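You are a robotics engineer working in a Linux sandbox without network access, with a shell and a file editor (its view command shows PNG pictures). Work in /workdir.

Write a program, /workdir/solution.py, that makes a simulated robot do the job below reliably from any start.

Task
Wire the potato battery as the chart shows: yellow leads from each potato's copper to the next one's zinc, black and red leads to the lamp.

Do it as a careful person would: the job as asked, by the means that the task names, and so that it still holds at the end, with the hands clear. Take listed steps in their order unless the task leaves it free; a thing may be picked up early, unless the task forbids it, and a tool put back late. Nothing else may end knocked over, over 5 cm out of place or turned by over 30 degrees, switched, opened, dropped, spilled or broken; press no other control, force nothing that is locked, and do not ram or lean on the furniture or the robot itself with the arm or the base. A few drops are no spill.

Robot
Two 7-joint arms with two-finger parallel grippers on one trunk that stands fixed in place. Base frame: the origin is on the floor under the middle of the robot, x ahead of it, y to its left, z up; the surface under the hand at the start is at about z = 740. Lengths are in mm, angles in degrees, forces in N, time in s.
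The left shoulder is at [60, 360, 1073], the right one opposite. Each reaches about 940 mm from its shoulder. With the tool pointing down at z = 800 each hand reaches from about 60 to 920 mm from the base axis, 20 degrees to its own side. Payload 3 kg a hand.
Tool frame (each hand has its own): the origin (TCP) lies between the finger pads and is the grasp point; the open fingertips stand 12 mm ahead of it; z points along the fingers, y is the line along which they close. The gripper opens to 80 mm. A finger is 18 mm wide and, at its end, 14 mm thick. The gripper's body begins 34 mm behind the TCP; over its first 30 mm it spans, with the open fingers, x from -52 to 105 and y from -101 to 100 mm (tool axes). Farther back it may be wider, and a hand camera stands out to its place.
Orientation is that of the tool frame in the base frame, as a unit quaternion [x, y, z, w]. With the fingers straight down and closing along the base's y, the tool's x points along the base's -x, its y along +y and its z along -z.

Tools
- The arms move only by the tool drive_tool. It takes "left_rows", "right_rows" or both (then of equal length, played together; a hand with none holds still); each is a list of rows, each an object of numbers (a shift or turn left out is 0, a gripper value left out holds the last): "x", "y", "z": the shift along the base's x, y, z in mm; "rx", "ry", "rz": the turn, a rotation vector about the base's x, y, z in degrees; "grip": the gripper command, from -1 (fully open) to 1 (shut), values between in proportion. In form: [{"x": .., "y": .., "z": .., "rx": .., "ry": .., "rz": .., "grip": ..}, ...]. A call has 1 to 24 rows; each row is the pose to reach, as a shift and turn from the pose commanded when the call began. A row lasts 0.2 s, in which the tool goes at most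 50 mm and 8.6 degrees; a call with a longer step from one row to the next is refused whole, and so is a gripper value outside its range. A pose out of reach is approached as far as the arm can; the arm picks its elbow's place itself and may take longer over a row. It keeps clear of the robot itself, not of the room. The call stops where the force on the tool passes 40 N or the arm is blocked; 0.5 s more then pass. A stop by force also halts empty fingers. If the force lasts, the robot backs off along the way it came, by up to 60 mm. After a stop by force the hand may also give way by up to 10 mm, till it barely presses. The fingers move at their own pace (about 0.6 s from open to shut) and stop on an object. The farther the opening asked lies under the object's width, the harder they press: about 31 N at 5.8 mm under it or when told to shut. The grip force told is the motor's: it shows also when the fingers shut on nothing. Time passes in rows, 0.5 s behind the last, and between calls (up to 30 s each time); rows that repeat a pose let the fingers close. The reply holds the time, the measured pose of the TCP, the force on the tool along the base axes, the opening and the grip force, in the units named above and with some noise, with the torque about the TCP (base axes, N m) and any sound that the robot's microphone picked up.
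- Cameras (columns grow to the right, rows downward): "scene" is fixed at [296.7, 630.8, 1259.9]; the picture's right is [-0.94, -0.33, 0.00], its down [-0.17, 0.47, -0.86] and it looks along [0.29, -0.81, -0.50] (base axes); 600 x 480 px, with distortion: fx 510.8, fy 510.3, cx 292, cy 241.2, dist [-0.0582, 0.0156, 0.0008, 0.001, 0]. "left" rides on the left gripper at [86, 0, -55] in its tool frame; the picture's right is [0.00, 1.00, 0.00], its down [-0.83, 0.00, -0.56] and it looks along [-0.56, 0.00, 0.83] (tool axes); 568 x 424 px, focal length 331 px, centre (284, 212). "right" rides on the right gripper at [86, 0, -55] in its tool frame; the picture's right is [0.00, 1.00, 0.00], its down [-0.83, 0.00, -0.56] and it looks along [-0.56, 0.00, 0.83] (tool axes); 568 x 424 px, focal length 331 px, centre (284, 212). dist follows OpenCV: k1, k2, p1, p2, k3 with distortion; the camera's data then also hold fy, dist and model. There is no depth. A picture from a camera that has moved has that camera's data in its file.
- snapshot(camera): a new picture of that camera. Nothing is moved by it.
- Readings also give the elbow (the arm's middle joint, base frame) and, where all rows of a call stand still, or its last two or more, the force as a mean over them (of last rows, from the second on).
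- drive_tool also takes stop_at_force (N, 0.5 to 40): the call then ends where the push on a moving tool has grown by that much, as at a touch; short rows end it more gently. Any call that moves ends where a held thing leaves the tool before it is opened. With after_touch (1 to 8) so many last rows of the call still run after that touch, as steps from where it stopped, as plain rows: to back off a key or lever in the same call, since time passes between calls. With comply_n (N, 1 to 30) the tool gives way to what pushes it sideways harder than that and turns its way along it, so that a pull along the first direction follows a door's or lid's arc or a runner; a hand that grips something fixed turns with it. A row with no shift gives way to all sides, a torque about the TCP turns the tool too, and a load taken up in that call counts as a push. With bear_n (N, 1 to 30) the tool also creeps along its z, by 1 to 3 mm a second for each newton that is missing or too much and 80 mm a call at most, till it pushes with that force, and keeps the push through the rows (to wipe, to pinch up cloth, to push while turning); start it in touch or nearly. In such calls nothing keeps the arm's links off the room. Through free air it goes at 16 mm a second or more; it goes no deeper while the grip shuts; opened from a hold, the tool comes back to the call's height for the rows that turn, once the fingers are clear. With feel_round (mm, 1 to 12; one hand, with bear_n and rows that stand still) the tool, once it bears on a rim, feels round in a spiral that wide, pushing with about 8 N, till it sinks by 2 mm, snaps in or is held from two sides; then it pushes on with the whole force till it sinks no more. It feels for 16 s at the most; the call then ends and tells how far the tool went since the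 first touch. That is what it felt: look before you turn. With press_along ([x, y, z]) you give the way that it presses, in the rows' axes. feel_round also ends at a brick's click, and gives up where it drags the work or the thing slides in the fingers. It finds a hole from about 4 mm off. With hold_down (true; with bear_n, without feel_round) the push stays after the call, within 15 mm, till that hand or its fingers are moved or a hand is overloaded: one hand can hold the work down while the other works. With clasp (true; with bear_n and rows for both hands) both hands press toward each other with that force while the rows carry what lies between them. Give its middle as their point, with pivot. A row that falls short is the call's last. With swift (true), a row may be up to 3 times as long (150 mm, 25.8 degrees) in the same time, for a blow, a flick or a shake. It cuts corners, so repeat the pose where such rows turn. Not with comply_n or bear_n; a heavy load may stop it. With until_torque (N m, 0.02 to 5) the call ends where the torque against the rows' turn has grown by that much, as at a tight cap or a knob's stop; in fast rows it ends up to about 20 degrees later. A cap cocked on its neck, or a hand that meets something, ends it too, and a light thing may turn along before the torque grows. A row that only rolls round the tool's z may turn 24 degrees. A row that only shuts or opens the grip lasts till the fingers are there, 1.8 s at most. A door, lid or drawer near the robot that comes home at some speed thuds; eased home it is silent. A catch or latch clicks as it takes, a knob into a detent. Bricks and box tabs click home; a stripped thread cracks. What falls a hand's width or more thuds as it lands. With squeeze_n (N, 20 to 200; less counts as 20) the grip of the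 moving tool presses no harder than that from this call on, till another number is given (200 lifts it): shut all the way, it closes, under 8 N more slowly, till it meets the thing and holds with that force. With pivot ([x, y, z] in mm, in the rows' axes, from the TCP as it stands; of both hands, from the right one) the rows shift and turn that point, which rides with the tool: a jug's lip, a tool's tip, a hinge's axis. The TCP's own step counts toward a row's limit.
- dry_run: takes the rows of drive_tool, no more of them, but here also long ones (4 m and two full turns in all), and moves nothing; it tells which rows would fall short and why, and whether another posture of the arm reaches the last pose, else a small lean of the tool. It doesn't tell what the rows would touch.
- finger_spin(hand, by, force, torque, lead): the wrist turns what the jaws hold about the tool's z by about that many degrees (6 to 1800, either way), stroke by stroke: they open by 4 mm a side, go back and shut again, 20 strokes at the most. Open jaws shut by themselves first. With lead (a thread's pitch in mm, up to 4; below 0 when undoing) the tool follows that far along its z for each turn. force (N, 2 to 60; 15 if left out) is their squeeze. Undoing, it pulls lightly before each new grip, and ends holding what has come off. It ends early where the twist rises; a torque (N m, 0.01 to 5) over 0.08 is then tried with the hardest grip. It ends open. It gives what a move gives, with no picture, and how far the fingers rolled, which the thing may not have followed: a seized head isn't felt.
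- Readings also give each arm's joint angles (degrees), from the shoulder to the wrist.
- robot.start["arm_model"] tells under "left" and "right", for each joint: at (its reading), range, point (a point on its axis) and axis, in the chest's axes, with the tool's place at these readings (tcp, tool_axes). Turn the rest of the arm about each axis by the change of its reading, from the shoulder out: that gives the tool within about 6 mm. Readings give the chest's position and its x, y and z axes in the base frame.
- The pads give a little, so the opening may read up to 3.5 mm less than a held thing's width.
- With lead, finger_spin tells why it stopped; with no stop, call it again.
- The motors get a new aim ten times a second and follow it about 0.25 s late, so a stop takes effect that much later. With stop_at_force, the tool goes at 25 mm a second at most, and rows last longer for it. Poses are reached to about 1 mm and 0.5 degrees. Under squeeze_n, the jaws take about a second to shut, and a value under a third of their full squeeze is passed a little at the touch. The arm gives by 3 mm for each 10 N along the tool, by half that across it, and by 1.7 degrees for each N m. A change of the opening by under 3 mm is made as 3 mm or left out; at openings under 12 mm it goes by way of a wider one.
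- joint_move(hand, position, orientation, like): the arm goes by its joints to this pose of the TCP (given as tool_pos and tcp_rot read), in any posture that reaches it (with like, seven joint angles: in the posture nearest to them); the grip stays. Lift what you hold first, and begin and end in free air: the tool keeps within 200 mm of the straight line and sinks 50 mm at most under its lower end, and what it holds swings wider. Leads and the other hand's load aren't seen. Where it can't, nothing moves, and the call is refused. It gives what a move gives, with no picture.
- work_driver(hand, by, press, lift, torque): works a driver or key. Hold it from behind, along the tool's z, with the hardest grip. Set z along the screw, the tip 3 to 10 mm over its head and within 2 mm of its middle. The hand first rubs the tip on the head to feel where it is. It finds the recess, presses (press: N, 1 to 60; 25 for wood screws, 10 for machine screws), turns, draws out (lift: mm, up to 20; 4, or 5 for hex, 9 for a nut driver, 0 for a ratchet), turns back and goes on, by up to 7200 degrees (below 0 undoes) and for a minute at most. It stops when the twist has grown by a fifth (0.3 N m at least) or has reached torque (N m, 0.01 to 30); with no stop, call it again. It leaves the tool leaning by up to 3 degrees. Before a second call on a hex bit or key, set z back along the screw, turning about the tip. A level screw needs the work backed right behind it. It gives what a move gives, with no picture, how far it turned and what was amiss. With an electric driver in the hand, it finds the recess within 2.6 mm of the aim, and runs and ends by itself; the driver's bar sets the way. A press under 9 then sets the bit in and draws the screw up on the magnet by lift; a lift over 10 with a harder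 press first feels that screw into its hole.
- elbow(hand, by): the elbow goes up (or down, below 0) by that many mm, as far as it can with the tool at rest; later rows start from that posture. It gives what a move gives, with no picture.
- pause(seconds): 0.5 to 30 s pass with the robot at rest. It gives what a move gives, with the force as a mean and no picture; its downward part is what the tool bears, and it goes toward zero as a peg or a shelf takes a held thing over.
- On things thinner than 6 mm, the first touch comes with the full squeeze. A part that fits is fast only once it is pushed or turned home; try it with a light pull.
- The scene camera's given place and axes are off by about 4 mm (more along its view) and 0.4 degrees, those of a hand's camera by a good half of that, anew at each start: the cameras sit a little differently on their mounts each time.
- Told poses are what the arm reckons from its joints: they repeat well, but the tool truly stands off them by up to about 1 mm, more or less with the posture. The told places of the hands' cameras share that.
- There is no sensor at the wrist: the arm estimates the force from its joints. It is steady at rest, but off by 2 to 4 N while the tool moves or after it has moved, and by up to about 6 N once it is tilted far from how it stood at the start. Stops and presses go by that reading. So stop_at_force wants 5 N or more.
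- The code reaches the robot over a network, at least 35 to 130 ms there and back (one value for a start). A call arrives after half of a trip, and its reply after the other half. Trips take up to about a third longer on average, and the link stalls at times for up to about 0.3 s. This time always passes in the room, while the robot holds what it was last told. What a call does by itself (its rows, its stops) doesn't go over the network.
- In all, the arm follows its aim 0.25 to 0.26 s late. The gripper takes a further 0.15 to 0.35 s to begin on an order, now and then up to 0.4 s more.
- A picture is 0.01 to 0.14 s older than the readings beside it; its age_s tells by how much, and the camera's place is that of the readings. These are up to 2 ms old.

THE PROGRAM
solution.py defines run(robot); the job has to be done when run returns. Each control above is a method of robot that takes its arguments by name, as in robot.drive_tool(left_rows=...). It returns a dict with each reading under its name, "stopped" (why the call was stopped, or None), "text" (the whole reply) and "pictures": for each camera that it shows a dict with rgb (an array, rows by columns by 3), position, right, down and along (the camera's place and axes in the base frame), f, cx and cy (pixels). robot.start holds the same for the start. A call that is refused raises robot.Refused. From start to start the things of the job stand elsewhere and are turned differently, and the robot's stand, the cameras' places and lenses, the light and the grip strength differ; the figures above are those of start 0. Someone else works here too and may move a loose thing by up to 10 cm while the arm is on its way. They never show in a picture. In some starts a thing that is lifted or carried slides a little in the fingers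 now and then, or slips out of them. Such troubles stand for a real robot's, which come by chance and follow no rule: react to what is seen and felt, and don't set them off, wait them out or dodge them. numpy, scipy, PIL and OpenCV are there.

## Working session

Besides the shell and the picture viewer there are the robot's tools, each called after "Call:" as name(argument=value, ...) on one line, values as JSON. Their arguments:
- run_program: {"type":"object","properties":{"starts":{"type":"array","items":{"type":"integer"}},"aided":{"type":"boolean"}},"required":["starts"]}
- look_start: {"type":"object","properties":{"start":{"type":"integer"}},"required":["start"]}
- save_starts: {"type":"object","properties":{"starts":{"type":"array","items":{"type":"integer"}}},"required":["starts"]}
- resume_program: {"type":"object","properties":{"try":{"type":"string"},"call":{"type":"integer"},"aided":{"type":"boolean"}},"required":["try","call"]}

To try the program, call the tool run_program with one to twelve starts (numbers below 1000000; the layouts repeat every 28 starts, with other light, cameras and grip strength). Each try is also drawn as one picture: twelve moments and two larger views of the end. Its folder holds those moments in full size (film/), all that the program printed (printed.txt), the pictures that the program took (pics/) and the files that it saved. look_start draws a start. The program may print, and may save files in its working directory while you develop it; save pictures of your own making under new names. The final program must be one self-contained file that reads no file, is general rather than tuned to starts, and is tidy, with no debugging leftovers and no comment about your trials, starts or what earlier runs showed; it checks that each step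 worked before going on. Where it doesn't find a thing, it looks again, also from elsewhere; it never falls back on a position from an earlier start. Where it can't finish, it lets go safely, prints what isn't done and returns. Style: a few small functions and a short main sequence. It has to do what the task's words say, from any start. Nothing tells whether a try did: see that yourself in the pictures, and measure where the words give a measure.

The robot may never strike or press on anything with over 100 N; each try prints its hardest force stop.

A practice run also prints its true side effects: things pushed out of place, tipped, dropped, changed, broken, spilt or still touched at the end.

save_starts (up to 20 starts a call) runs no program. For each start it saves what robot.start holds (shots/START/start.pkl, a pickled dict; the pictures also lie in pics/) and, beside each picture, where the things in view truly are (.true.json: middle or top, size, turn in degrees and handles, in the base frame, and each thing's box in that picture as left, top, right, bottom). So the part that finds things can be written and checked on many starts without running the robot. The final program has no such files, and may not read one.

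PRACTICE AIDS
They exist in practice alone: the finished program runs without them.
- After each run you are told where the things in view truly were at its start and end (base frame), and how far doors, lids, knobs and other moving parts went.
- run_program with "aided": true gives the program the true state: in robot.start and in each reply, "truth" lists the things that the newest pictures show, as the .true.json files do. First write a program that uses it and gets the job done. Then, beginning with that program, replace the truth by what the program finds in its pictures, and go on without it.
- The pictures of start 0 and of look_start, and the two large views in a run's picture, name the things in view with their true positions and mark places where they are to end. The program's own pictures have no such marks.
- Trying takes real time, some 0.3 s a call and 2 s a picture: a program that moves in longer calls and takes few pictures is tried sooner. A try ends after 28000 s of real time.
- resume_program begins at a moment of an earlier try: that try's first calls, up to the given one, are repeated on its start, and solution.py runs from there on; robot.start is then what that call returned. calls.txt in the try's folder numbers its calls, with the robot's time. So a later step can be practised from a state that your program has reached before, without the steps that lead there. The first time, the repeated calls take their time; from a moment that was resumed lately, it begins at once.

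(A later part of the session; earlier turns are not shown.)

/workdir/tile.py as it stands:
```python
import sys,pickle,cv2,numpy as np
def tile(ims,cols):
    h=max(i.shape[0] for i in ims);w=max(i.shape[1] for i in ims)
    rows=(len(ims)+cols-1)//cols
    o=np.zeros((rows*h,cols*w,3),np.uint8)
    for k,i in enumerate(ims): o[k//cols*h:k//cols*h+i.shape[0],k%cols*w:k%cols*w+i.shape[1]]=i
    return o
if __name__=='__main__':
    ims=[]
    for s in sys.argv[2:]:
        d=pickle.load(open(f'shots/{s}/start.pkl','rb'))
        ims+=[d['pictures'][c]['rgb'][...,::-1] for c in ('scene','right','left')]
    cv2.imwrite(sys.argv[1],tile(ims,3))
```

```bash
cd /workdir; cat src/60_layout.py src/70_grasp.py src/75_take.py
```

```text
# ---------------------------------------------------------------- what lies on the table

def survey(rig, middle):
    """Overlapping pictures of the whole table, taken by both hands."""
    pictures = []
    for row, (x, lean) in enumerate(((-200, 20), (-110, 15), (-20, 28))):
        for column in range(4)[::(-1) ** row]:
            goals = {}
            for hand, first in (("left", 455), ("right", 25)):
                eye = middle + [x, first - 135 * min(column, 3 - (hand == "left")) - 45 * (row % 2), 275]
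                goals[hand] = rig.within_reach(hand, viewpoint(eye, eye + turn(Y, -lean) @ -Z, -X))
            rig.move(goals)
            pictures += [rig.look(hand) for hand in HANDS if column < 3 or hand == "right"]
    return pictures


def directions(points):
    """Each cord point's direction, and whether the cord runs evenly on both sides of it."""
    along, even = np.zeros((len(points), 3)), np.zeros(len(points), bool)
    for i, group in enumerate(cKDTree(points).query_ball_point(points, 11.0)):
        middle = points[group].mean(0)
        spread, axes = np.linalg.eigh((points[group] - middle).T @ (points[group] - middle))
        along[i] = axes[:, 2]
        even[i] = spread[2] > 0.88 * (spread.sum() + 1) and np.linalg.norm(points[i] - middle) < 2.5
    return along, even


class Layout:
    """The cords and plugs that a survey shows."""

    def __init__(self, pictures, scenery):
        self.pictures, self.scenery, self.plugs = pictures, scenery, []
        self.cords = {colour: trace_cords(pictures, scenery, colour) for colour in COLOURS}
        self.find_standing()
        for kind in ("copper", "red", "black"):
            self.find_lying(kind)

    def views(self, point):
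        return sorted((p for p in self.pictures if self.scenery.shows(p, point)), key=lambda p: np.linalg.norm(p.eye - point))[:6]

    def is_new(self, point):
        return len(self.views(point)) > 1 and all(np.linalg.norm(point - plug.middle) > 11 for plug in self.plugs)

    def find_standing(self):
        """Plugs that stand in a rack."""
        for hole, kind in itertools.product(self.scenery.rack_holes, ("copper", "red", "black", "zinc")):
            middle = hole + BODY / 2 * Z
            if share(self.pictures, lambda p: plug_map(p, kind), middle + box_points((-3, 3), (-3, 3), [0])).mean() > 0.5 and self.is_new(middle):
                plug = fit_plug(self.views(middle), kind, middle, -Z, 1.0, 0.03)
                if plug.score > 0.6 and plug.axis[2] < -0.95 and np.linalg.norm(plug.middle - middle) < 5:
                    self.plugs.append(self.with_cord(plug, [-1]))

    def find_lying(self, kind):
        maps = [blob_map(picture, kind, 330) for picture in self.pictures]
        peaks = [np.argwhere((image >= cv2.dilate(image, np.ones((11, 11)))) & (image > 0.55))[:, ::-1] for image in maps]
        points, scores = sweep(self.pictures, maps, peaks, self.scenery, np.arange(5.0, 75, 2), 0)
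        tried = []
        for point in points[np.argsort(-scores)][:np.sum(scores > 0.45)]:
            if len(tried) < 16 and all(np.linalg.norm(point - other) > 8 for other in tried) and self.is_new(point):
                tried.append(point)
                plug = fit_plug(self.views(point), kind, point, np.zeros(3), 2.0, 1.0)
                if plug.score > (0.87 if kind == "black" else 0.8) and abs(plug.axis[2]) < 0.8 and self.is_new(plug.middle):
                    self.plugs.append(self.with_cord(plug, (-1, 1)))

    def with_cord(self, plug, ends):
        """The plug, turned so that its cord is behind it, with the cord's colour noted."""
        def evidence(colour, end):
            stub = np.mean([p.lookup(cv2.dilate(cord_map(p, colour), np.ones((3, 3))), plug.at(end * np.array([22.0, 25.0, 28.0])))
                            for p in self.views(plug.middle)])
            beyond = np.sum(np.linalg.norm(self.cords[colour] - plug.at(end * 45.0), axis=1) < 14)
            return stub * (0.4 + 0.6 * min(beyond / 4, 1))

        colours = ["yellow", LAMP_LEAD[plug.kind]] if plug.kind in LAMP_LEAD else [plug.kind]
        plug.colour, end = max(itertools.product(colours, ends), key=lambda option: evidence(*option))
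        if len(colours) > 1 and evidence(plug.colour, end) < 0.1:
            plug.colour = None
        plug.axis = -end * plug.axis
        return plug

    def busyness(self, points):
        """How much the pictures vary round each point; bare surfaces are even."""
        seen = np.array([np.where(self.scenery.shows(p, points), p.lookup(edge_map(p), points), np.inf) for p in self.pictures])
        return np.minimum(np.sort(seen, 0)[1], 1.0)


@functools.lru_cache(maxsize=32)
def edge_map(picture):
    smooth = cv2.GaussianBlur(picture.log, (0, 0), 1.0)
    return cv2.morphologyEx(smooth, cv2.MORPH_GRADIENT, np.ones((5, 5))).max(2)


# ---------------------------------------------------------------- choosing a grasp

HOUSING = np.r_[box_points((-19, 0, 19), np.linspace(-97, 97, 17), [-34]), box_points((-24, 24), (-100, 0, 100), [-100]),
                box_points((-50, -36), (-16, 0, 16), (-50, -85)), box_points((70, 86, 103), (-13, 0, 13), [-44]),
                box_points((35, 52), [0], [-65]), box_points((-44, 44), (-30, 30), (-110, -200))]


def finger_points(opening):
    half = np.r_[box_points((-9, 0, 9), opening / 2 + np.array([0, 7, 14]), [12]), box_points((-9, 9), [opening / 2 + 14], [-8]),
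                 box_points((-9, 9), [opening / 2 + 21], [-17]), box_points((-9, 9), [opening / 2 + 27], [-27])]
    return np.r_[half, half * [1, -1, 1], box_points((-9, 9), [0], [12])]


class Grasp:
    """A way to take a lead: by a plug, or else by its cord at the target point."""

    def __init__(self, target, plug, position, R, opening, cost):
        self.target, self.plug, self.position, self.R, self.opening, self.cost = target, plug, position, R, opening, cost


class GraspFinder:
    """Tries hand poses round the plugs and cords of a layout against the scenery."""
    TILTS = [(turn(Y, pitch) @ turn(X, lean), 0.4 * abs(pitch) + 0.7 * abs(lean))
             for pitch in (0, -8, 8, -20, 20) for lean in (0, -4, 4, -10, 10, -20, 20)]

    def __init__(self, layout, seated):
        self.layout, self.scenery, self.seated = layout, layout.scenery, np.reshape(seated, (-1, 3))
        heights = self.scenery.with_posts(list(self.seated + (BODY + 22) * Z) + [plug.middle + 8 * Z for plug in layout.plugs if plug.axis[2] < -0.8])
        self.tight, self.wide = (cv2.dilate(heights, cv2.getStructuringElement(cv2.MORPH_ELLIPSE, (size, size))) for size in (3, 7))
        self.bare = cv2.dilate(self.scenery.heights, np.ones((2, 2)))
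        self.loose = [plug for plug in layout.plugs if all(np.linalg.norm(plug.at(BODY / 2) - hole) > 12 for hole in self.seated)]

    def poses(self, target, along, plug):
        """The best free pose for each way of turning the hand round a target."""
        standing = abs(along[2]) > 0.8
        heading = np.degrees(np.arctan2(along[1], along[0]))
        for skew in (range(-75, 91, 15) if standing else (0, -25, 25, -45, 45)):
            off = 0 if standing else np.radians(abs(skew))
            opening = 18 * np.tan(off) + (13 if plug else 3) / np.cos(off) + (8 if plug else 10)
            tilts = self.TILTS[:1] if standing else self.TILTS
            depths = [7] if standing else (3, 6.3, 8) if plug else (6, 8.5, 10.6)
            for side in (0, 180):
                level = frame(-Z, turn(Z, heading + skew + side) @ X)
                Rs = np.array([level @ M for M, _ in tilts for _ in depths])
                places = target - Rs[:, :, 2] * np.tile(depths, len(tilts))[:, None]
                fingers = self.clearance(places, Rs, finger_points(opening), self.bare if standing else self.tight)
                housing = self.clearance(places, Rs, HOUSING, self.wide)
                costs = np.array([cost + 1.5 * rank for _, cost in tilts for rank in range(len(depths))]) + 35 * off
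                costs = np.where((fingers > -0.4) & (housing > 1), costs + 2 * np.maximum(6 - housing, 0), np.inf)
                best = costs.argmin()
                if np.isfinite(costs[best]):
                    yield Grasp(target, plug, places[best], Rs[best], opening, costs[best])

    def clearance(self, places, Rs, points, heights):
        points = places[:, None] + points @ Rs.transpose(0, 2, 1)
        return (points[..., 2] - self.scenery.height(points, heights)).min(1)

    def resting(self, point, radius):
        """The point, set onto the surface where it is nearly on it."""
        floor = self.scenery.height(point) + radius
        return np.r_[point[:2], floor if point[2] < floor + 1.5 else point[2]]

    def plug_grasps(self, colour):
        for plug in self.loose:
            if plug.colour == colour:
                for grasp in self.poses(self.resting(plug.middle, RADIUS), plug.axis, plug):
                    grasp.cost -= 150 * (plug.axis[2] < -0.8)
                    yield grasp

    def cord_grasps(self, colour):
        points = self.layout.cords[colour]
        along, even = directions(points)
        to_end = cord_distance(points, [plug.at(-24) for plug in self.loose if plug.colour == colour])
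        to_wired = cord_distance(points, self.seated + (BODY + SLEEVE + 6) * Z)
        usable = np.flatnonzero(even & (np.abs(along[:, 2]) < 0.7) & (to_wired > 200))
        for i in usable[np.unique(points[usable] // 8, axis=0, return_index=True)[1]]:
            target = self.resting(points[i], 1.5)
            from_end = min(to_end[i], abs(CORD - to_end[i])) if np.isfinite(to_end[i]) else 90
            for grasp in self.poses(target, along[i], None):
                grasp.cost += 30 + 0.7 * max(from_end - 50, 0) + 10 * (target[2] < self.scenery.height(target) + 3)
                yield grasp

    def crowding(self, grasp):
        """What else would come between or under the fingers."""
        def count(points, reach):
            x, y, z = np.abs((points - grasp.position) @ grasp.R - [0, 0, -20]).T
            return np.sum((x < 11) & (y < grasp.opening / 2 + reach) & (z < 34))

        cords = np.concatenate(list(self.layout.cords.values()))
        own = np.linalg.norm(cords - grasp.target, axis=1) < (8 if grasp.plug else 0)
        if not grasp.plug:
            own = cord_distance(cords, [grasp.target], 4.5) < 20
        plugs = np.reshape([plug.at(np.arange(-18.0, 31, 4)) for plug in self.loose if plug is not grasp.plug], (-1, 3))
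        soles = grasp.position + box_points((-6, 0, 6), np.outer((-1, 1), grasp.opening / 2 + np.array([4, 11])).ravel(), [10]) @ grasp.R.T
        busy = np.clip(self.layout.busyness(soles) / 0.2 - 1, 0, 1).mean()
        return 70 * (count(cords[~own], 0) > 1) + 25 * (count(cords[~own], 14) > 1) + 300 * (count(plugs, 19) > 0) + 50 * busy

    def urgency(self, target):
        """Leads near the potatoes get harder to take as the plugs go in, so they come first."""
        x, y, _ = self.scenery.board.local(target)
        return 0 if abs(y) > 235 or x > 190 else 70 if x > 60 else 50 if x > -110 else 15

    def grasps(self, colour, failures):
        """The grasps for a lead of one colour, best first; places where one failed come late."""
        found = list(self.plug_grasps(colour)) + list(self.cord_grasps(colour))
        for grasp in found:
            grasp.cost += sum(90 * (np.linalg.norm(grasp.target - place) < 15) for place in failures) - self.urgency(grasp.target)
        found = sorted(found, key=lambda grasp: grasp.cost)[:400]
        for grasp in found:
            grasp.cost += self.crowding(grasp)
        return sorted(found, key=lambda grasp: grasp.cost)


def cord_distance(points, ends, reach=7.0):
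    """Each point's distance along the cords from the nearest of the ends."""
    gaps, nearest = cKDTree(points).query(np.reshape(ends, (-1, 3)))
    if not np.any(gaps < 14):
        return np.full(len(points), np.inf)
    return csgraph.dijkstra(links(points, reach), indices=nearest[gaps < 14], min_only=True)


# ---------------------------------------------------------------- getting ready

def rest(hand):
    return np.array([450.0, 420 * SIDE[hand], 1100]), frame(-Z, -X)


def find_board(rig):
    """The middle of the potatoes, looked for from one place after another."""
    for shift in ([0, 0, 0], [100, 0, 30], [0, 150, 30], [0, -150, 30], [-80, 0, 30]):
        eyes = {"left": np.array([430.0, 100, 1160]) + shift, "right": np.array([430.0, -260, 1160]) + shift}
        rig.move({hand: viewpoint(eye, eye + [110, -40 * SIDE[hand], -420], -X) for hand, eye in eyes.items()})
        middle = rough_board([rig.look(hand) for hand in HANDS])
        if middle is not None:
            return middle
    raise Setback("the board was not seen")


def circle_board(rig, hand, middle):
    """Pictures of the potatoes from several sides, for the camera's calibration."""
    side, pictures = SIDE[hand], []
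    rig.move({OTHER[hand]: rest(OTHER[hand])})
    for bearing, radius in ((120, 60), (75, 170), (30, 30), (140, 40), (215, 150)):
        outward, target = turn(Z, side * bearing) @ X, middle + 30 * side * Y
        rig.move({hand: rig.within_reach(hand, viewpoint(target + radius * outward + 230 * Z, target + 20 * outward, outward))})
        pictures.append(rig.look(hand))
    return pictures


def get_ready(rig):
    """Calibrates the cameras and maps what stands on the table."""
    middle = find_board(rig)
    overview = survey(rig, middle)
    pictures = overview + [picture for hand in HANDS for picture in circle_board(rig, hand, middle)]
    board, rig.correction = calibrate(pictures, middle)
    rig.tint = {hand: tint_of([p for p in pictures if p.hand == hand], board) for hand in HANDS}
    for picture in pictures:
        picture.balance(rig.tint[picture.hand])
    return Scenery(board, overview)


# ---------------------------------------------------------------- taking a lead up

def way_to(rig, scenery, hand, position, R):
    """The stations on the way from rest to a pose over the table: the hand turns well clear of chart and wall."""
    above = np.r_[position[:2], scenery.table + 320]
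    clear = above - X * max(scenery.board.local(above)[0] - 70, 0)
    return [rig.within_reach(hand, (clear, R)), rig.within_reach(hand, (above, R)), (position + 70 * Z, R), (position, R)]


def can_go(rig, hand, stations):
    joints, pose = rig.joints(hand), rig.aim[hand]
    for goal in stations:
        _, joints, room = rig.arms[hand].plan(joints, pose, goal)
        pose = goal
        if room < 4:
            return False
    return True


def choose_grasp(rig, scenery, grasps, preferred):
    """The best grasp that one of the arms can make."""
    options = [(grasp.cost + 20 * (hand != preferred) + max(stretch - 740, 0), grasp, hand)
               for grasp in grasps for hand in HANDS if (stretch := rig.stretch(hand, (grasp.position, grasp.R))) < 790]
    for _, grasp, hand in sorted(options, key=lambda option: option[0])[:80]:
        if can_go(rig, hand, way_to(rig, scenery, hand, grasp.position, grasp.R)):
            return grasp, hand
    raise Setback("no way was found to take hold of a lead")


def creep(rig, hand, goal, step, limit):
    """Goes straight to a point in short steps; tells whether it got there without meeting a force."""
    position, R = rig.aim[hand]
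    count = int(np.linalg.norm(goal - position) / step) + 1
    for part in np.array_split(np.linspace(position, goal, count + 1)[1:], (count - 1) // 24 + 1):
        if rig.drive({hand: [(point, R) for point in part]}, stop_at_force=limit):
            return False
    return True


def still_there(picture, grasp, colour):
    """Whether a close picture shows the plug or the cord where the survey had it."""
    if grasp.plug:
        return picture.lookup(plug_map(picture, grasp.plug.kind), grasp.plug.at(np.array([-8.0, 0, 8]))).mean() > 0.3
    return picture.lookup(cv2.dilate(cord_map(picture, colour), np.ones((11, 11))), grasp.target) > 0.3


def take(rig, scenery, hand, grasp, colour):
    """Closes a hand on a lead and lifts it till it hangs free."""
    rig.grip(hand, grasp.opening)
    for station in way_to(rig, scenery, hand, grasp.position, grasp.R)[:-1]:
        rig.move({hand: station})
    if not still_there(rig.look(hand), grasp, colour):
        raise Setback("the lead is no longer where it was seen")
    if creep(rig, hand, grasp.position + 8 * Z, 20, 8):
        creep(rig, hand, grasp.position - (0 if grasp.plug else 0.7) * Z, 1.0, 18)
    rep(rig, hand, 'down %s' % (rig.pose(hand)[0] - grasp.position))
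    if rig.state["stopped"]:
        raise Setback("the hand met something above the lead")
    width = rig.grip(hand, 0)
    if grasp.plug and not 8 < width < 16:
        raise Setback("the fingers missed the plug")
    lift(rig, scenery, hand)


def lift(rig, scenery, hand):
    position, R = rig.aim[hand]
    x, y, _ = scenery.board.local(position)
    top = scenery.board.point([np.clip(x, -120, 110), y, 400 - POTATO_TOP])
    for goal in (position + 60 * Z, rig.within_reach(hand, (top, R))[0]):
        if not creep(rig, hand, goal, 20, 7):
            rep(rig, hand, 'lift')
            raise Setback("the lead got caught or slipped as it was lifted")
        rig.look(hand)
```

```bash
cd /workdir; cat src/80_pass.py src/85_insert.py src/95_main.py; cat solution.py devlib.py data.py t11.py
```

```text
# ---------------------------------------------------------------- passing a lead between the hands

def hang_point(scenery, hand):
    return np.array([np.clip(scenery.board.middle[0] + 40, 510, 580), 70 * SIDE[hand], scenery.table + 590])


def sideways(hand, pitch=0.0):
    """Tool axes that point at the other hand's side, pitched down, with the camera underneath."""
    return turn(X, SIDE[hand] * pitch) @ frame(-SIDE[hand] * Y, -Z)


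def upright(hand, scenery):
    """Tool axes for plugging in: fingers down, the camera on the far side from the other hand."""
    return scenery.board.R @ frame(-Z, SIDE[hand] * Y)


def hold_up(rig, scenery, hand, R=None):
    """Lets the lead in a hand hang free over the middle of the table."""
    position, now = rig.aim[hand]
    R = turn(np.cross(now[:, 2], -Z) + 1e-9 * X, angle(now[:, 2], -Z)) @ now if R is None else R
    if position[2] < scenery.table + 480:
        rig.move({hand: rig.within_reach(hand, (np.r_[position[:2], scenery.table + 500], R))}, 30)
    rig.move({hand: (hang_point(scenery, hand), R)}, 30)


def look_across(rig, hand, target, back, spread):
    """Three pictures of what hangs at a target, from side by side."""
    pictures = []
    for aside in (0, -spread, spread):
        rig.move({hand: (target + back * SIDE[hand] * Y + aside * X, sideways(hand))})
        pictures.append(rig.look(hand))
    return pictures


def find_hanging(rig, hand, colour, kinds):
    """The lowest plug of the lead that hangs from the other hand."""
    top = rig.aim[OTHER[hand]][0]
    for below, back in ((290, 220), (230, 170)):
        pictures = look_across(rig, hand, top - below * Z, back, 70)
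        plugs = hanging_plugs(pictures, hanging_cord(pictures, colour, top), kinds)
        print('  hang', [(p.kind, round(float(p.score), 2), (p.middle - top).round().tolist(), round(angle(p.axis, -Z))) for p in plugs])
        if plugs:
            drops = [top[2] - plug.middle[2] for plug in plugs] + [0]
            if drops[0] < 140 or drops[1] > max(min(drops[0] - 20, CORD + 80 - drops[0]), 80):
                raise Setback("no plug hangs clear of the rest")
            return plugs[0]
    raise Setback("no plug was seen hanging")


def best_spin(rig, hand, plug, strip):
    """How far the other hand should turn the hanging plug for an easy grasp, with a strip edge-on."""
    def cost(spin):
        R = frame(turn(Z, spin) @ plug.axis, -SIDE[hand] * Y)
        askew = 0 if strip is None else np.degrees(np.arcsin(abs(turn(Z, spin) @ strip @ R[:, 1])))
        rise, roll = np.degrees(np.arcsin([R[2, 0], abs(R[2, 1])]))
        return 2 * max(askew - 6, 0) + max(rise - 12, 0) + 0.5 * max(roll - 20, 0) + 0.1 * abs(spin)

    holder = OTHER[hand]
    position, R = rig.aim[holder]
    spins = sorted(range(-180, 180, 5), key=cost)
    return next((spin for spin in spins if rig.plan(holder, (position, turn(Z, spin) @ R))[2] > 6), 0)


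def present(rig, hand, plug):
    """Has the hanging plug turned to suit the hand; returns it as seen from close by, with the way to come at it."""
    holder = OTHER[hand]
    for tries_left in (3, 2, 1, 0):
        pictures = look_across(rig, hand, plug.middle, 75, 45)
        plug = fit_plug(pictures, plug.kind, plug.middle, unit(plug.axis - 0.5 * Z), 4.0, 0.3)
        if plug.score < 0.55:
            raise Setback("the hanging plug was lost from sight")
        strip = strip_direction(pictures, plug) if plug.kind == "copper" else None
        spin = best_spin(rig, hand, plug, strip)
        print('  near', plug.kind, round(float(plug.score), 2), plug.middle, plug.axis, strip, spin)
        if abs(spin) < 15 or not tries_left:
            break
        top, R = rig.aim[holder]
        rig.move({hand: (np.r_[top[:2], plug.middle[2]] + 130 * SIDE[hand] * Y, sideways(hand))})
        rig.move({holder: (top, turn(Z, spin) @ R)})
        plug = Plug(plug.kind, top + turn(Z, spin) @ (plug.middle - top), turn(Z, spin) @ plug.axis)
    ahead = -SIDE[hand] * Y
    if strip is not None and abs(strip @ ahead) > 0.6:
        ahead = strip * np.sign(strip @ ahead)
    return plug, frame(ahead - plug.axis * (ahead @ plug.axis), plug.axis)


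def catch(rig, hand, colour, kinds):
    """Takes the lowest hanging plug from the side, at its shoulder; returns its kind."""
    for _ in range(3):
        rig.grip(hand, 80)
        plug, R = present(rig, hand, find_hanging(rig, hand, colour, kinds))
        shoulder = plug.at(BODY / 2 - 1)
        rig.move({hand: (shoulder - 60 * R[:, 2], R)})
        rig.grip(hand, 32)
        rig.move({hand: (shoulder, R)}, 15)
        rig.grip(hand, 0)
        rep(rig, hand, '  caught')
        rig.look(hand)
        if rig.has_plug(hand):
            return plug.kind
        rig.grip(hand, 40)
        rig.move({hand: (shoulder - 80 * R[:, 2], R)})
    raise Setback("the hanging plug could not be caught")


def swing_round(rig, hand, height, offset, other_R):
    """The hand that has caught a plug tips over and goes to a height, while the other comes round to an offset from it."""
    holder = OTHER[hand]
    position, above = rig.aim[hand][0], rig.aim[holder][0] - rig.aim[hand][0]
    spans = np.linalg.norm(above), np.linalg.norm(offset)
    halfway = unit(unit(above) + unit(offset)) * min(0.8 * spans[0], spans[1])
    for part, apart in ((0.25, (halfway + 0.8 * above) * 0.55), (0.55, halfway), (1, offset)):
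        station = position + part * (height - position[2]) * Z
        rig.move({hand: (station, sideways(hand, V_PITCH * part)), holder: (station + apart, other_R)}, 30)
        if not rig.has_plug(hand):
            raise Setback("the plug slipped from the fingers")


def take_over(rig, scenery, hand):
    """The other hand lowers its end of the lead, lets go and draws back."""
    holder = OTHER[hand]
    span = 0.78 * np.linalg.norm(rig.aim[holder][0] - rig.aim[hand][0])
    apart = np.clip(span, 135, 175)
    swing_round(rig, hand, scenery.table + 520, apart * SIDE[holder] * Y - np.sqrt(max(span ** 2 - apart ** 2, 0)) * Z, rig.aim[holder][1])
    rig.grip(holder, 50)
    rig.shift(holder, (260 - apart) * SIDE[holder] * Y + 50 * Z)


def hand_over(rig, hand):
    """Takes the plug from the other hand, from behind and along its axis."""
    giver = OTHER[hand]
    position, held = rig.pose(giver)
    R = frame(held[:, 0], -held[:, 2])
    goal = position - GRIP_APART * R[:, 2]
    rig.move({hand: (goal - 150 * R[:, 2], R)})
    rig.grip(hand, 36)
    rig.move({hand: (goal - 50 * R[:, 2], R)})
    rig.look(hand)
    rig.move({hand: (goal, R)}, 10)
    rig.grip(hand, 0)
    rep(rig, hand, '  over')
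    if not rig.has_plug(hand):
        rig.grip(hand, 36)
        rig.move({hand: (goal - 150 * R[:, 2], R)}, 20)
        raise Setback("the plug could not be handed over")
    rig.grip(giver, 36)
    rig.shift(giver, 20 * R[:, 2] - 70 * held[:, 2], 20)
    rig.look(giver)
    rig.shift(giver, 190 * SIDE[giver] * Y)


# ---------------------------------------------------------------- plugging in

def tip_in_hand(picture, pose, kind):
    return np.array([0, 0, GRIP_APART + TIP])


def sight(rig, hand, kind, hole):
    """The hand's position at which the held plug's tip just touches the middle of the hole."""
    picture = rig.look(hand)
    pixel = find_hole(picture, hole, 4)
    seen = hole if pixel is None else picture.on_level(pixel, hole[2])
    tip = tip_in_hand(picture, rig.pose(hand), kind)
    print('  sight', None if pixel is None else seen - hole, tip)
    return seen - rig.pose(hand)[1] @ tip + rig.aim[hand][0] - rig.pose(hand)[0]


def enters(rig, hand, touch, R):
    """Presses the tip lightly down from where it touches; tells whether it sinks in."""
    rig.move({hand: (touch + 4 * Z, R)}, 8)
    free, level = rig.force(hand), rig.pose(hand)[0][2] - 4
    for depths in ((-2, 0, 2, 4, 6), (8,), (10,), (12,)):
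        rig.drive({hand: [(touch - depth * Z, R) for depth in depths + depths[-1:]]})
        sunk, push = level - rig.pose(hand)[0][2], (rig.force(hand) - free)[2]
        print('   probe', depths[-1], round(sunk, 1), (rig.force(hand) - free).round(1))
        if sunk > 5 or push > 12:
            break
    return sunk > 3


def push_home(rig, hand, limit, steps):
    """Pushes straight down, giving way sideways; tells whether the plug was heard to snap in."""
    for _ in range(steps):
        position, R = rig.aim[hand]
        rig.drive({hand: [(position + 0.15 * rig.force(hand) * [1, 1, 0] - 2 * Z, R)] * 2})
        snapped = "snap" in rig.state["text"]
        if snapped or rig.force(hand)[2] > limit:
            break
    rep(rig, hand, '   push')
    rig.move({hand: (rig.pose(hand)[0], R)})
    return snapped


def press_sleeve(rig, hand, hole):
    """Sets the fingertips round the sleeve and presses on the plug's back."""
    R = rig.aim[hand][1]
    rig.grip(hand, 22)
    rig.move({hand: (np.r_[rig.aim[hand][0][:2], hole[2] + BODY + 24], R)}, 10)
    rig.grip(hand, 8)
    return push_home(rig, hand, 34, 14)


def plug_in(rig, hand, kind, hole):
    """Pushes the plug that a hand holds just above a hole into it, lets go and rises."""
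    R = rig.aim[hand][1]
    for ahead, aside, spin in ((0, 0, 0), (0, 0, 0), (2, 0, 0), (-2, 0, 0), (0, 0, 18), (0, 0, -18), (0, 1.5, 0), (0, -1.5, 0), (4, 0, 0), (-4, 0, 0)):
        if not rig.has_plug(hand):
            raise Setback("the plug slipped from the fingers")
        touch = sight(rig, hand, kind, hole) + R @ [ahead, aside, 0]
        if enters(rig, hand, touch, turn(Z, spin) @ R):
            break
        rig.move({hand: (touch + 15 * Z, R)}, 8)
    else:
        raise Setback("the plug did not enter its hole")
    if not push_home(rig, hand, 23, 14):
        press_sleeve(rig, hand, hole)
    rig.grip(hand, 24)
    rig.shift(hand, 70 * Z, 20)
    rig.look(hand)


def carry_to(rig, scenery, hand, hole, partner=None):
    """Brings the held plug to just above a hole; the partner hand keeps its offset."""
    R = upright(hand, scenery)
    for rise, step in ((130, 35), (15, 20)):
        goals = {hand: (hole + (GRIP_APART + TIP + rise) * Z, R)}
        if partner:
            goals[partner] = rig.within_reach(partner, (goals[hand][0] + 150 * SIDE[partner] * Y + 130 * Z, sideways(partner, V_PITCH)))
        rig.move(goals, step)


# ---------------------------------------------------------------- one lead

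def wire(rig, scenery, lead, holder, inserter):
    """Plugs in both ends of the lead that the holder has lifted."""
    colour, names = lead
    holes = {kind: scenery.board.point(HOLES[name]) for kind, name in names.items()}
    helper = OTHER[inserter]
    while True:
        hold_up(rig, scenery, holder)
        holder = OTHER[holder]
        first = catch(rig, holder, colour, list(holes))
        take_over(rig, scenery, holder)
        if holder == helper:
            break
    hand_over(rig, inserter)
    hold_up(rig, scenery, inserter, upright(inserter, scenery))
    second = catch(rig, helper, colour, [kind for kind in holes if kind != first])
    swing_round(rig, helper, scenery.table + 380, 150 * SIDE[inserter] * Y - 130 * Z, upright(inserter, scenery))
    carry_to(rig, scenery, inserter, holes[first], helper)
    plug_in(rig, inserter, first, holes[first])
    rig.shift(inserter, 130 * Z + 20 * SIDE[inserter] * Y)
    hand_over(rig, inserter)
    carry_to(rig, scenery, inserter, holes[second])
    plug_in(rig, inserter, second, holes[second])
import sys; sys.path.insert(0,'/workdir')
from devlib import *
def run(robot):
    rig=Rig(robot); record(rig); rig.tag='ready'; sc=get_ready(rig); save_state(rig,sc); print('board',sc.board.middle,rig.state['t']); fails=[]; seated=[]
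    for n,lead in enumerate(LEADS[:2]):
        colour=lead[0]
        rig.move({h:rest(h) for h in HANDS}); rig.tag='survey%d'%n; L=Layout(survey(rig,sc.board.middle),sc); rig.move({h:rest(h) for h in HANDS})
        G=GraspFinder(L,seated).grasps(colour,fails)
        for g in G: g.cost+=100*(g.plug is None)
        g,H=choose_grasp(rig,sc,G,'right'); fails.append(g.target); print('grasp',H,g.plug and g.plug.kind,g.target,round(g.cost),g.R[:,2],rig.state['t']); rig.tag='lead%d'%n
        take(rig,sc,H,g,colour); wire(rig,sc,lead,H,'right'); seated+=[sc.board.point(HOLES[n]) for n in lead[1].values()]
        rig.shift('right',150*Z); rig.grip('right',80); rig.grip('left',80)
import glob,pickle,sys,time
for _f in sorted(glob.glob('/workdir/src/*.py')): exec(compile(open(_f).read(),_f,'exec'))
np.set_printoptions(precision=2,suppress=True,linewidth=170)
class _R:
    def __init__(s,r,start): s.__dict__['r']=r; s.__dict__['start']=start
    def __getattr__(s,k): return getattr(s.r,k)
def resumed(robot):
    S=pickle.load(open('/workdir/shots/0/start.pkl','rb'))
    rig=Rig(_R(robot,S)); rig.wait(.5); rig.aim={h:rig.pose(h) for h in HANDS}; return rig
def rep(rig,h,tag=''):
    o=rig.state; print(tag,h,'t',o['t'],(o['stopped'] or '')[:40],o[h+'_tool_pos'],'F',o[h+'_contact_force'],'w',o[h+'_grip_width'],[l[:150] for l in o['text'].split('\n') if 'sound' in l or 'felt' in l or 'heard' in l or 'short' in l])
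def truth(rig,cam,name='plug'):
    return [t for t in rig.robot.snapshot(camera=cam).get('truth',[]) if name in t['name']]
def record(rig):
    """logs each picture's meta data (and truth) in order"""
    log=[]; rig.tag=''
    def look(hand):
        o=rig.robot.snapshot(camera=hand); d=o['pictures'][hand]
        log.append(dict(hand=hand,width=rig.width(hand),corr=rig.correction[hand],tint=rig.tint[hand],truth=o.get('truth'),tag=rig.tag,t=rig.state['t'],poses={h:rig.pose(h) for h in HANDS}))
        rig.truth=o.get('truth'); pickle.dump(log,open('looks.pkl','wb'))
        return Picture(d,hand,rig.width(hand),rig.correction[hand],rig.tint[hand])
    rig.look=look
def save_state(rig,sc): pickle.dump((rig.correction,rig.tint,sc.board.middle,sc.board.R,{k:v for k,v in sc.__dict__.items() if k!="board"}),open("state.pkl","wb"))
def load_state(run,rig=None):
    c,t,m,R,d=pickle.load(open(run+"/state.pkl","rb")); sc=Scenery.__new__(Scenery); sc.__dict__.update(d); sc.board=Board(m); sc.board.R=R
    if rig: rig.correction,rig.tint=c,t
    return sc
from devlib import *
from io_ import load
import os
def load_survey(run):
    f=run+'/cal.pkl'
    pics=[Picture(load(f),'left' if 'left' in f else 'right',80,np.zeros(6),USUAL_TINT) for f in sorted(glob.glob(run+'/pics/*.png')) if '000_' not in f and 'scene' not in f]
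    if not os.path.exists(f):
        b,c=calibrate(pics,rough_board(pics[:2])); pickle.dump((b.middle,rotvec(b.R)[2],c),open(f,'wb'))
    m,y,c=pickle.load(open(f,'rb')); b=Board(m,y)
    for p in pics: p.correct(c[p.hand])
    for h in HANDS:
        t=tint_of([p for p in pics if p.hand==h],b)
        for p in pics:
            if p.hand==h: p.balance(t)
    return b,pics
def rgb(p): return np.ascontiguousarray((np.exp(p.raw)-10).clip(0,255)[...,::-1].astype('u1'))
RUNS=sorted(glob.glob('/workdir/runs/01[01]_start*'),key=lambda r:int(r.split('start')[1]))
def load_run(run,tag=None):
    """pictures of a recorded run, each with .meta"""
    log=pickle.load(open(run+'/looks.pkl','rb')); files=sorted([f for f in glob.glob(run+'/pics/*.png') if not os.path.basename(f).startswith('000_')],key=lambda f:int(os.path.basename(f).split('_')[0]))[-len(log):]
    out=[]
    for f,m in zip(files,log):
        if tag is None or (tag(m['tag']) if callable(tag) else m['tag']==tag):
            p=Picture(load(f),m['hand'],m['width'],m['corr'],m['tint']); p.meta=m; p.file=f; out.append(p)
    return out
from t10 import *
DIM=dict(back=12.3,rback=6.3,sl=20.3,rs0=3.4,rs1=2.5,tip=31.0,rt=1.8,up=2.0,R=6.5,inner=11.8)
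def table(kind,behind,D):
    rows=[(s,a*D['R'],0,0,a,0) for s in np.linspace(-9,11,5) for a in (-1,1)]
    def arc(s,r,side,degs): return [(s,r*np.cos(t),side*r*np.sin(t),.72*side*np.sin(t),np.cos(t),.72*side*np.sin(t)) for t in np.radians(degs)]
    rows+=arc(13,D['R'],1,(25,45,65,115,135,155))+arc(-D['back'],D['rback'],-1,(20,35,50,130,145,160))
    if behind:
        rows+=arc(-D['inner'],D['rback'],1,(45,75,105,135))+arc(-D['sl'],D['rs1'],-1,(20,45,135,160))+[(-D['sl']+1.5,a*(D['rs1']+.17),0,0,a,0) for a in (-1,1)]
    else: rows+=arc(13,D['R'],-1,(30,50,70,90,110,130,150))
    if kind!='copper': rows+=[(s,a*D['rt'],0,0,a,0) for s in (22,25.5) for a in (-1,1)]
    rows+=[(D['tip'],a,D['up']*(kind=='copper'),.72,0,.72) for a in (-.3,-.1,.1,.3)]
    return np.array(rows)
def sharp(p,kind,poses,blur,D):
    mid,ax=poses[:,:3],poses[:,3:]; view=mid-p.eye; gap=blur*np.linalg.norm(view[0])/p.f; behind=ax[0]@view[0]>0
    across=unit(np.cross(ax,view)); basis=np.stack([ax,across,np.cross(across,ax)*(-1 if behind else 1)],1); E=table(kind,behind,D)
    a,b=(sample(p.log,p.project(mid[:,None]+(E[:,:3]+k*gap*E[:,3:])@basis)) for k in (-1,1))
    g=np.linalg.norm(a-b,axis=-1); return (g/(g+.3)).mean(1)
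def refine(P,kind,mid,ax,spread,lean,D=DIM,pen=lambda q:0):
    draw=np.random.default_rng(0).normal
    poses=np.r_[mid,ax]+np.r_[np.zeros((1,6)),draw(size=(2000,6))*np.repeat([spread,lean],3)]
    for blur in np.geomspace(3,.9,12):
        poses[:,3:]=unit(poses[:,3:]); score=np.mean([sharp(p,kind,poses,blur,D) for p in P],0)-pen(poses)
        best=poses[np.argsort(-score)[:30]]; scatter=np.linalg.cholesky(np.cov(best.T)+np.diag(np.repeat([.1,.005],3)**2))
        poses=np.r_[best,best[np.minimum(np.abs(draw(size=300)*10),29).astype(int)]+.7*draw(size=(300,6))@scatter.T]
    return Plug(kind,best[0,:3],best[0,3:],score.max())
def cases():
    out=[]
    for r,n in (('0','235'),('20','220'),('7','221'),('0','474'),('0','195'),('7','157'),('7','313'),('20','241'),('7','249'),('0','427'),('20','146'),('0','421')):
        p=[p for p in load_run('runs/018_start'+r,lambda t:t.startswith('lead')) if os.path.basename(p.file).startswith(n)][0]
        pos,R=p.meta['poses'][p.hand]; T=min([t for t in p.meta['truth'] if 'plug' in t['name']],key=lambda t:np.linalg.norm(t['centre']-pos)); out.append(([p],T,R[:,2] if p.hand=='right' else R[:,0]))
    return out
def near_cases():
    out=[]
    for r,n in (('5',0),('5',1),('5',2),('20',0),('20',2),('12',1)):
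        P=load_run('runs/017_start'+r,'near%d_0'%n); T=sorted([t for t in P[0].meta['truth'] if 'plug' in t['name'] and t['centre'][2]>880],key=lambda t:t['centre'][2])[0]
        out.append((P,T,fit_plug(P,T['name'].split()[0],np.array(T['centre'])+5*Z,-Z,3,.3).axis))
    return out
if __name__=='__main__':
    C=cases()+near_cases(); D=dict(DIM)
    for it in range(3):
        F=[refine(P,T['name'].split()[0],T['centre']-5.5*ax,ax,1.5,.15,D) for P,T,ax in C]; print(np.mean([f.score for f in F]))
        for k in D:
            v=np.arange(-1,1.01,.1)+D[k]; sc=[np.mean([np.mean([sharp(p,f.kind,np.r_[f.middle,f.axis][None],.9,{**D,k:x}) for p in c[0]]) for f,c in zip(F,C)]) for x in v]; D[k]=round(float(v[np.argmax(sc)]),2)
        print(D)
    ims=[]
    for f,(P,T,ax) in zip(F,C):
        pos,R=P[0].meta['poses'][P[0].hand]; print(f.kind,round(f.score,2),(f.at(5.5)-T['centre'])@R,round(angle(f.axis,-Z),1),T['tilt'])
        if len(P)==1: ims.append(overlay(P[0],f,k=3))
    cv2.imwrite('view/a.png',tile(ims,6))
```

```bash
cd /workdir; cat t6.py t10.py vw.py vr.py; ls runs/018_start0 | head -30
```

```text
from t4 import *
def show(b,sc,pics,L,seated=(),s=.7,colours=COLOURS):
    F=GraspFinder(L,seated); o,px=draw(b,sc,pics,[],s);o=o//2*3
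    for p in L.plugs: q=px(p.at([-13,31]));cv2.arrowedLine(o,tuple(q[0]),tuple(q[1]),{None:(255,0,255),'yellow':(0,255,0),'red':(255,255,0),'black':(255,0,0)}[p.colour],1,tipLength=.2)
    for c in colours:
        t=time.time();G=F.grasps(c,[]);used=[];print('  ',c,len(G),'%.1fs'%(time.time()-t),end='')
        for g in G:
            if all(np.linalg.norm(g.target-u)>25 for u in used) and g.cost<150:
                used.append(g.target);q=px(g.position+np.array([[0,-g.opening/2-14,0],[0,g.opening/2+14,0]])@g.R.T)
                cv2.line(o,tuple(q[0]),tuple(q[1]),(255,255,255),1);cv2.putText(o,'%.0f'%g.cost,tuple(q[0]),0,.33,(0,255,255) if len(used)>1 else (0,0,255),1)
    return o
if __name__=='__main__':
  ims=[]
  for run in RUNS:
    b,pics=load_survey(run);pics=pics[2:14];sc=Scenery(b,pics);t=time.time()
    L=Layout(pics,sc);print('\n',run[-8:],'%.1fs'%(time.time()-t),end='');ims.append(show(b,sc,pics,L))
  cv2.imwrite('view/a.png',tile(ims,3))
from vw import *
def edge_table(BF=13,BB=12.6,SL=21.5,TP=31):
    """rows: point (along, across, rim) and outward normal; rim>0 is the side that shows beyond the tip's end"""
    rows=[]
    for s in np.linspace(-10,11,6):
        for a in (-1,1): rows.append((s,a*6.5,0,0,a,0))
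    for t in np.radians([20,40,60,80,100,120,140,160]):
        c,s=np.cos(t),np.sin(t)
        rows.append((BF,6.5*c,6.5*s,.72*s,c,.72*s))
        rows.append((-BB,6.4*c,-6.4*s,-.72*s,c,-.72*s))
    return np.array(rows)
def pts(p,mid,ax,local):
    view=mid-p.eye; across=unit(np.cross(ax,view)); rim=np.cross(across,ax)*-np.sign(ax@view)
    return p.project(mid+np.asarray(local,float)@np.array([ax,across,rim]))
def circle(s,r): t=np.linspace(0,2*np.pi,40); return np.c_[np.full(40,s),r*np.cos(t),r*np.sin(t)]
def overlay(p,pl,box=(244,225,324,424),k=4):
    i=rgb(p)[box[1]:box[3],box[0]:box[2]]; i=np.clip(i.astype('f4')*1.3,0,255).astype('u1'); i=cv2.resize(i,None,fx=k,fy=k,interpolation=cv2.INTER_CUBIC)
    for L in (circle(13,6.5),circle(-13,6.5),circle(-20,2.6),[(31,-2,0),(31,2,0)],[(13,6.5,0),(-13,6.5,0)],[(13,-6.5,0),(-13,-6.5,0)]):
        cv2.polylines(i,[(((pts(p,pl.middle,pl.axis,L)-box[:2]+.5)*k-.5)*16).astype('i4')],False,(0,255,0),1,shift=4)
    return i
if __name__=='__main__':
  ims=[]
  for r,n in (('0','235'),('20','220'),('7','221'),('0','474'),('0','195'),('7','157')):
    p=[p for p in load_run('runs/018_start'+r,lambda t:t.startswith('lead')) if os.path.basename(p.file).startswith(n)][0]; p.clear[:]=1
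    pos,R=p.meta['poses'][p.hand]; T=min([t for t in p.meta['truth'] if 'plug' in t['name']],key=lambda t:np.linalg.norm(t['centre']-pos)); kind=T['name'].split()[0]
    ax=R[:,2] if p.hand=='right' else R[:,0]
    pl=fit_plug([p],kind,T['centre']-5.5*ax,ax,1.5,.1); print(r,n,round(pl.score,2),(pl.at(5.5)-pos)@R,(T['centre']-pos)@R,round(angle(pl.axis,-Z),1),T['tilt'])
    ims.append(overlay(p,pl))
  cv2.imwrite('view/a.png',tile(ims,6))
from data import *
from tile import tile
def label(p,s):
    i=cv2.resize(rgb(p),None,fx=s,fy=s,interpolation=cv2.INTER_AREA if s<1 else cv2.INTER_CUBIC); cv2.putText(i,p.file.split('start')[1].split('/')[0]+' '+p.meta['tag']+' '+os.path.basename(p.file)[:-4],(4,14),0,.42,(0,255,0),1); return i
if __name__=='__main__':
    # vw.py cols scale regex runs...
    import re
    ims=[label(p,float(sys.argv[2])) for r in sys.argv[4:] for p in load_run(r,lambda t:re.match(sys.argv[3],t))]
    print(len(ims)); cv2.imwrite('view/a.png',tile(ims,int(sys.argv[1])))
from vw import *
# vr.py run first last cols scale : pictures by call number
r,a,b,c,s=sys.argv[1],int(sys.argv[2]),int(sys.argv[3]),int(sys.argv[4]),float(sys.argv[5])
fs=sorted([f for f in glob.glob(r+'/pics/*.png') if a<=int(os.path.basename(f).split('_')[0])<=b],key=lambda f:int(os.path.basename(f).split('_')[0]))[::int(sys.argv[6]) if len(sys.argv)>6 else 1]
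ims=[]
for f in fs:
    i=cv2.resize(cv2.resize(cv2.imread(f),(568,424)),None,fx=s,fy=s,interpolation=cv2.INTER_AREA if s<1 else cv2.INTER_CUBIC); cv2.putText(i,os.path.basename(f)[:-4],(4,14),0,.45,(0,255,0),1); ims.append(i)
print(len(ims)); cv2.imwrite('view/a.png',tile(ims,c))
calls.txt
film
film.png
looks.pkl
pics
printed.txt
solution.py
state.pkl
```

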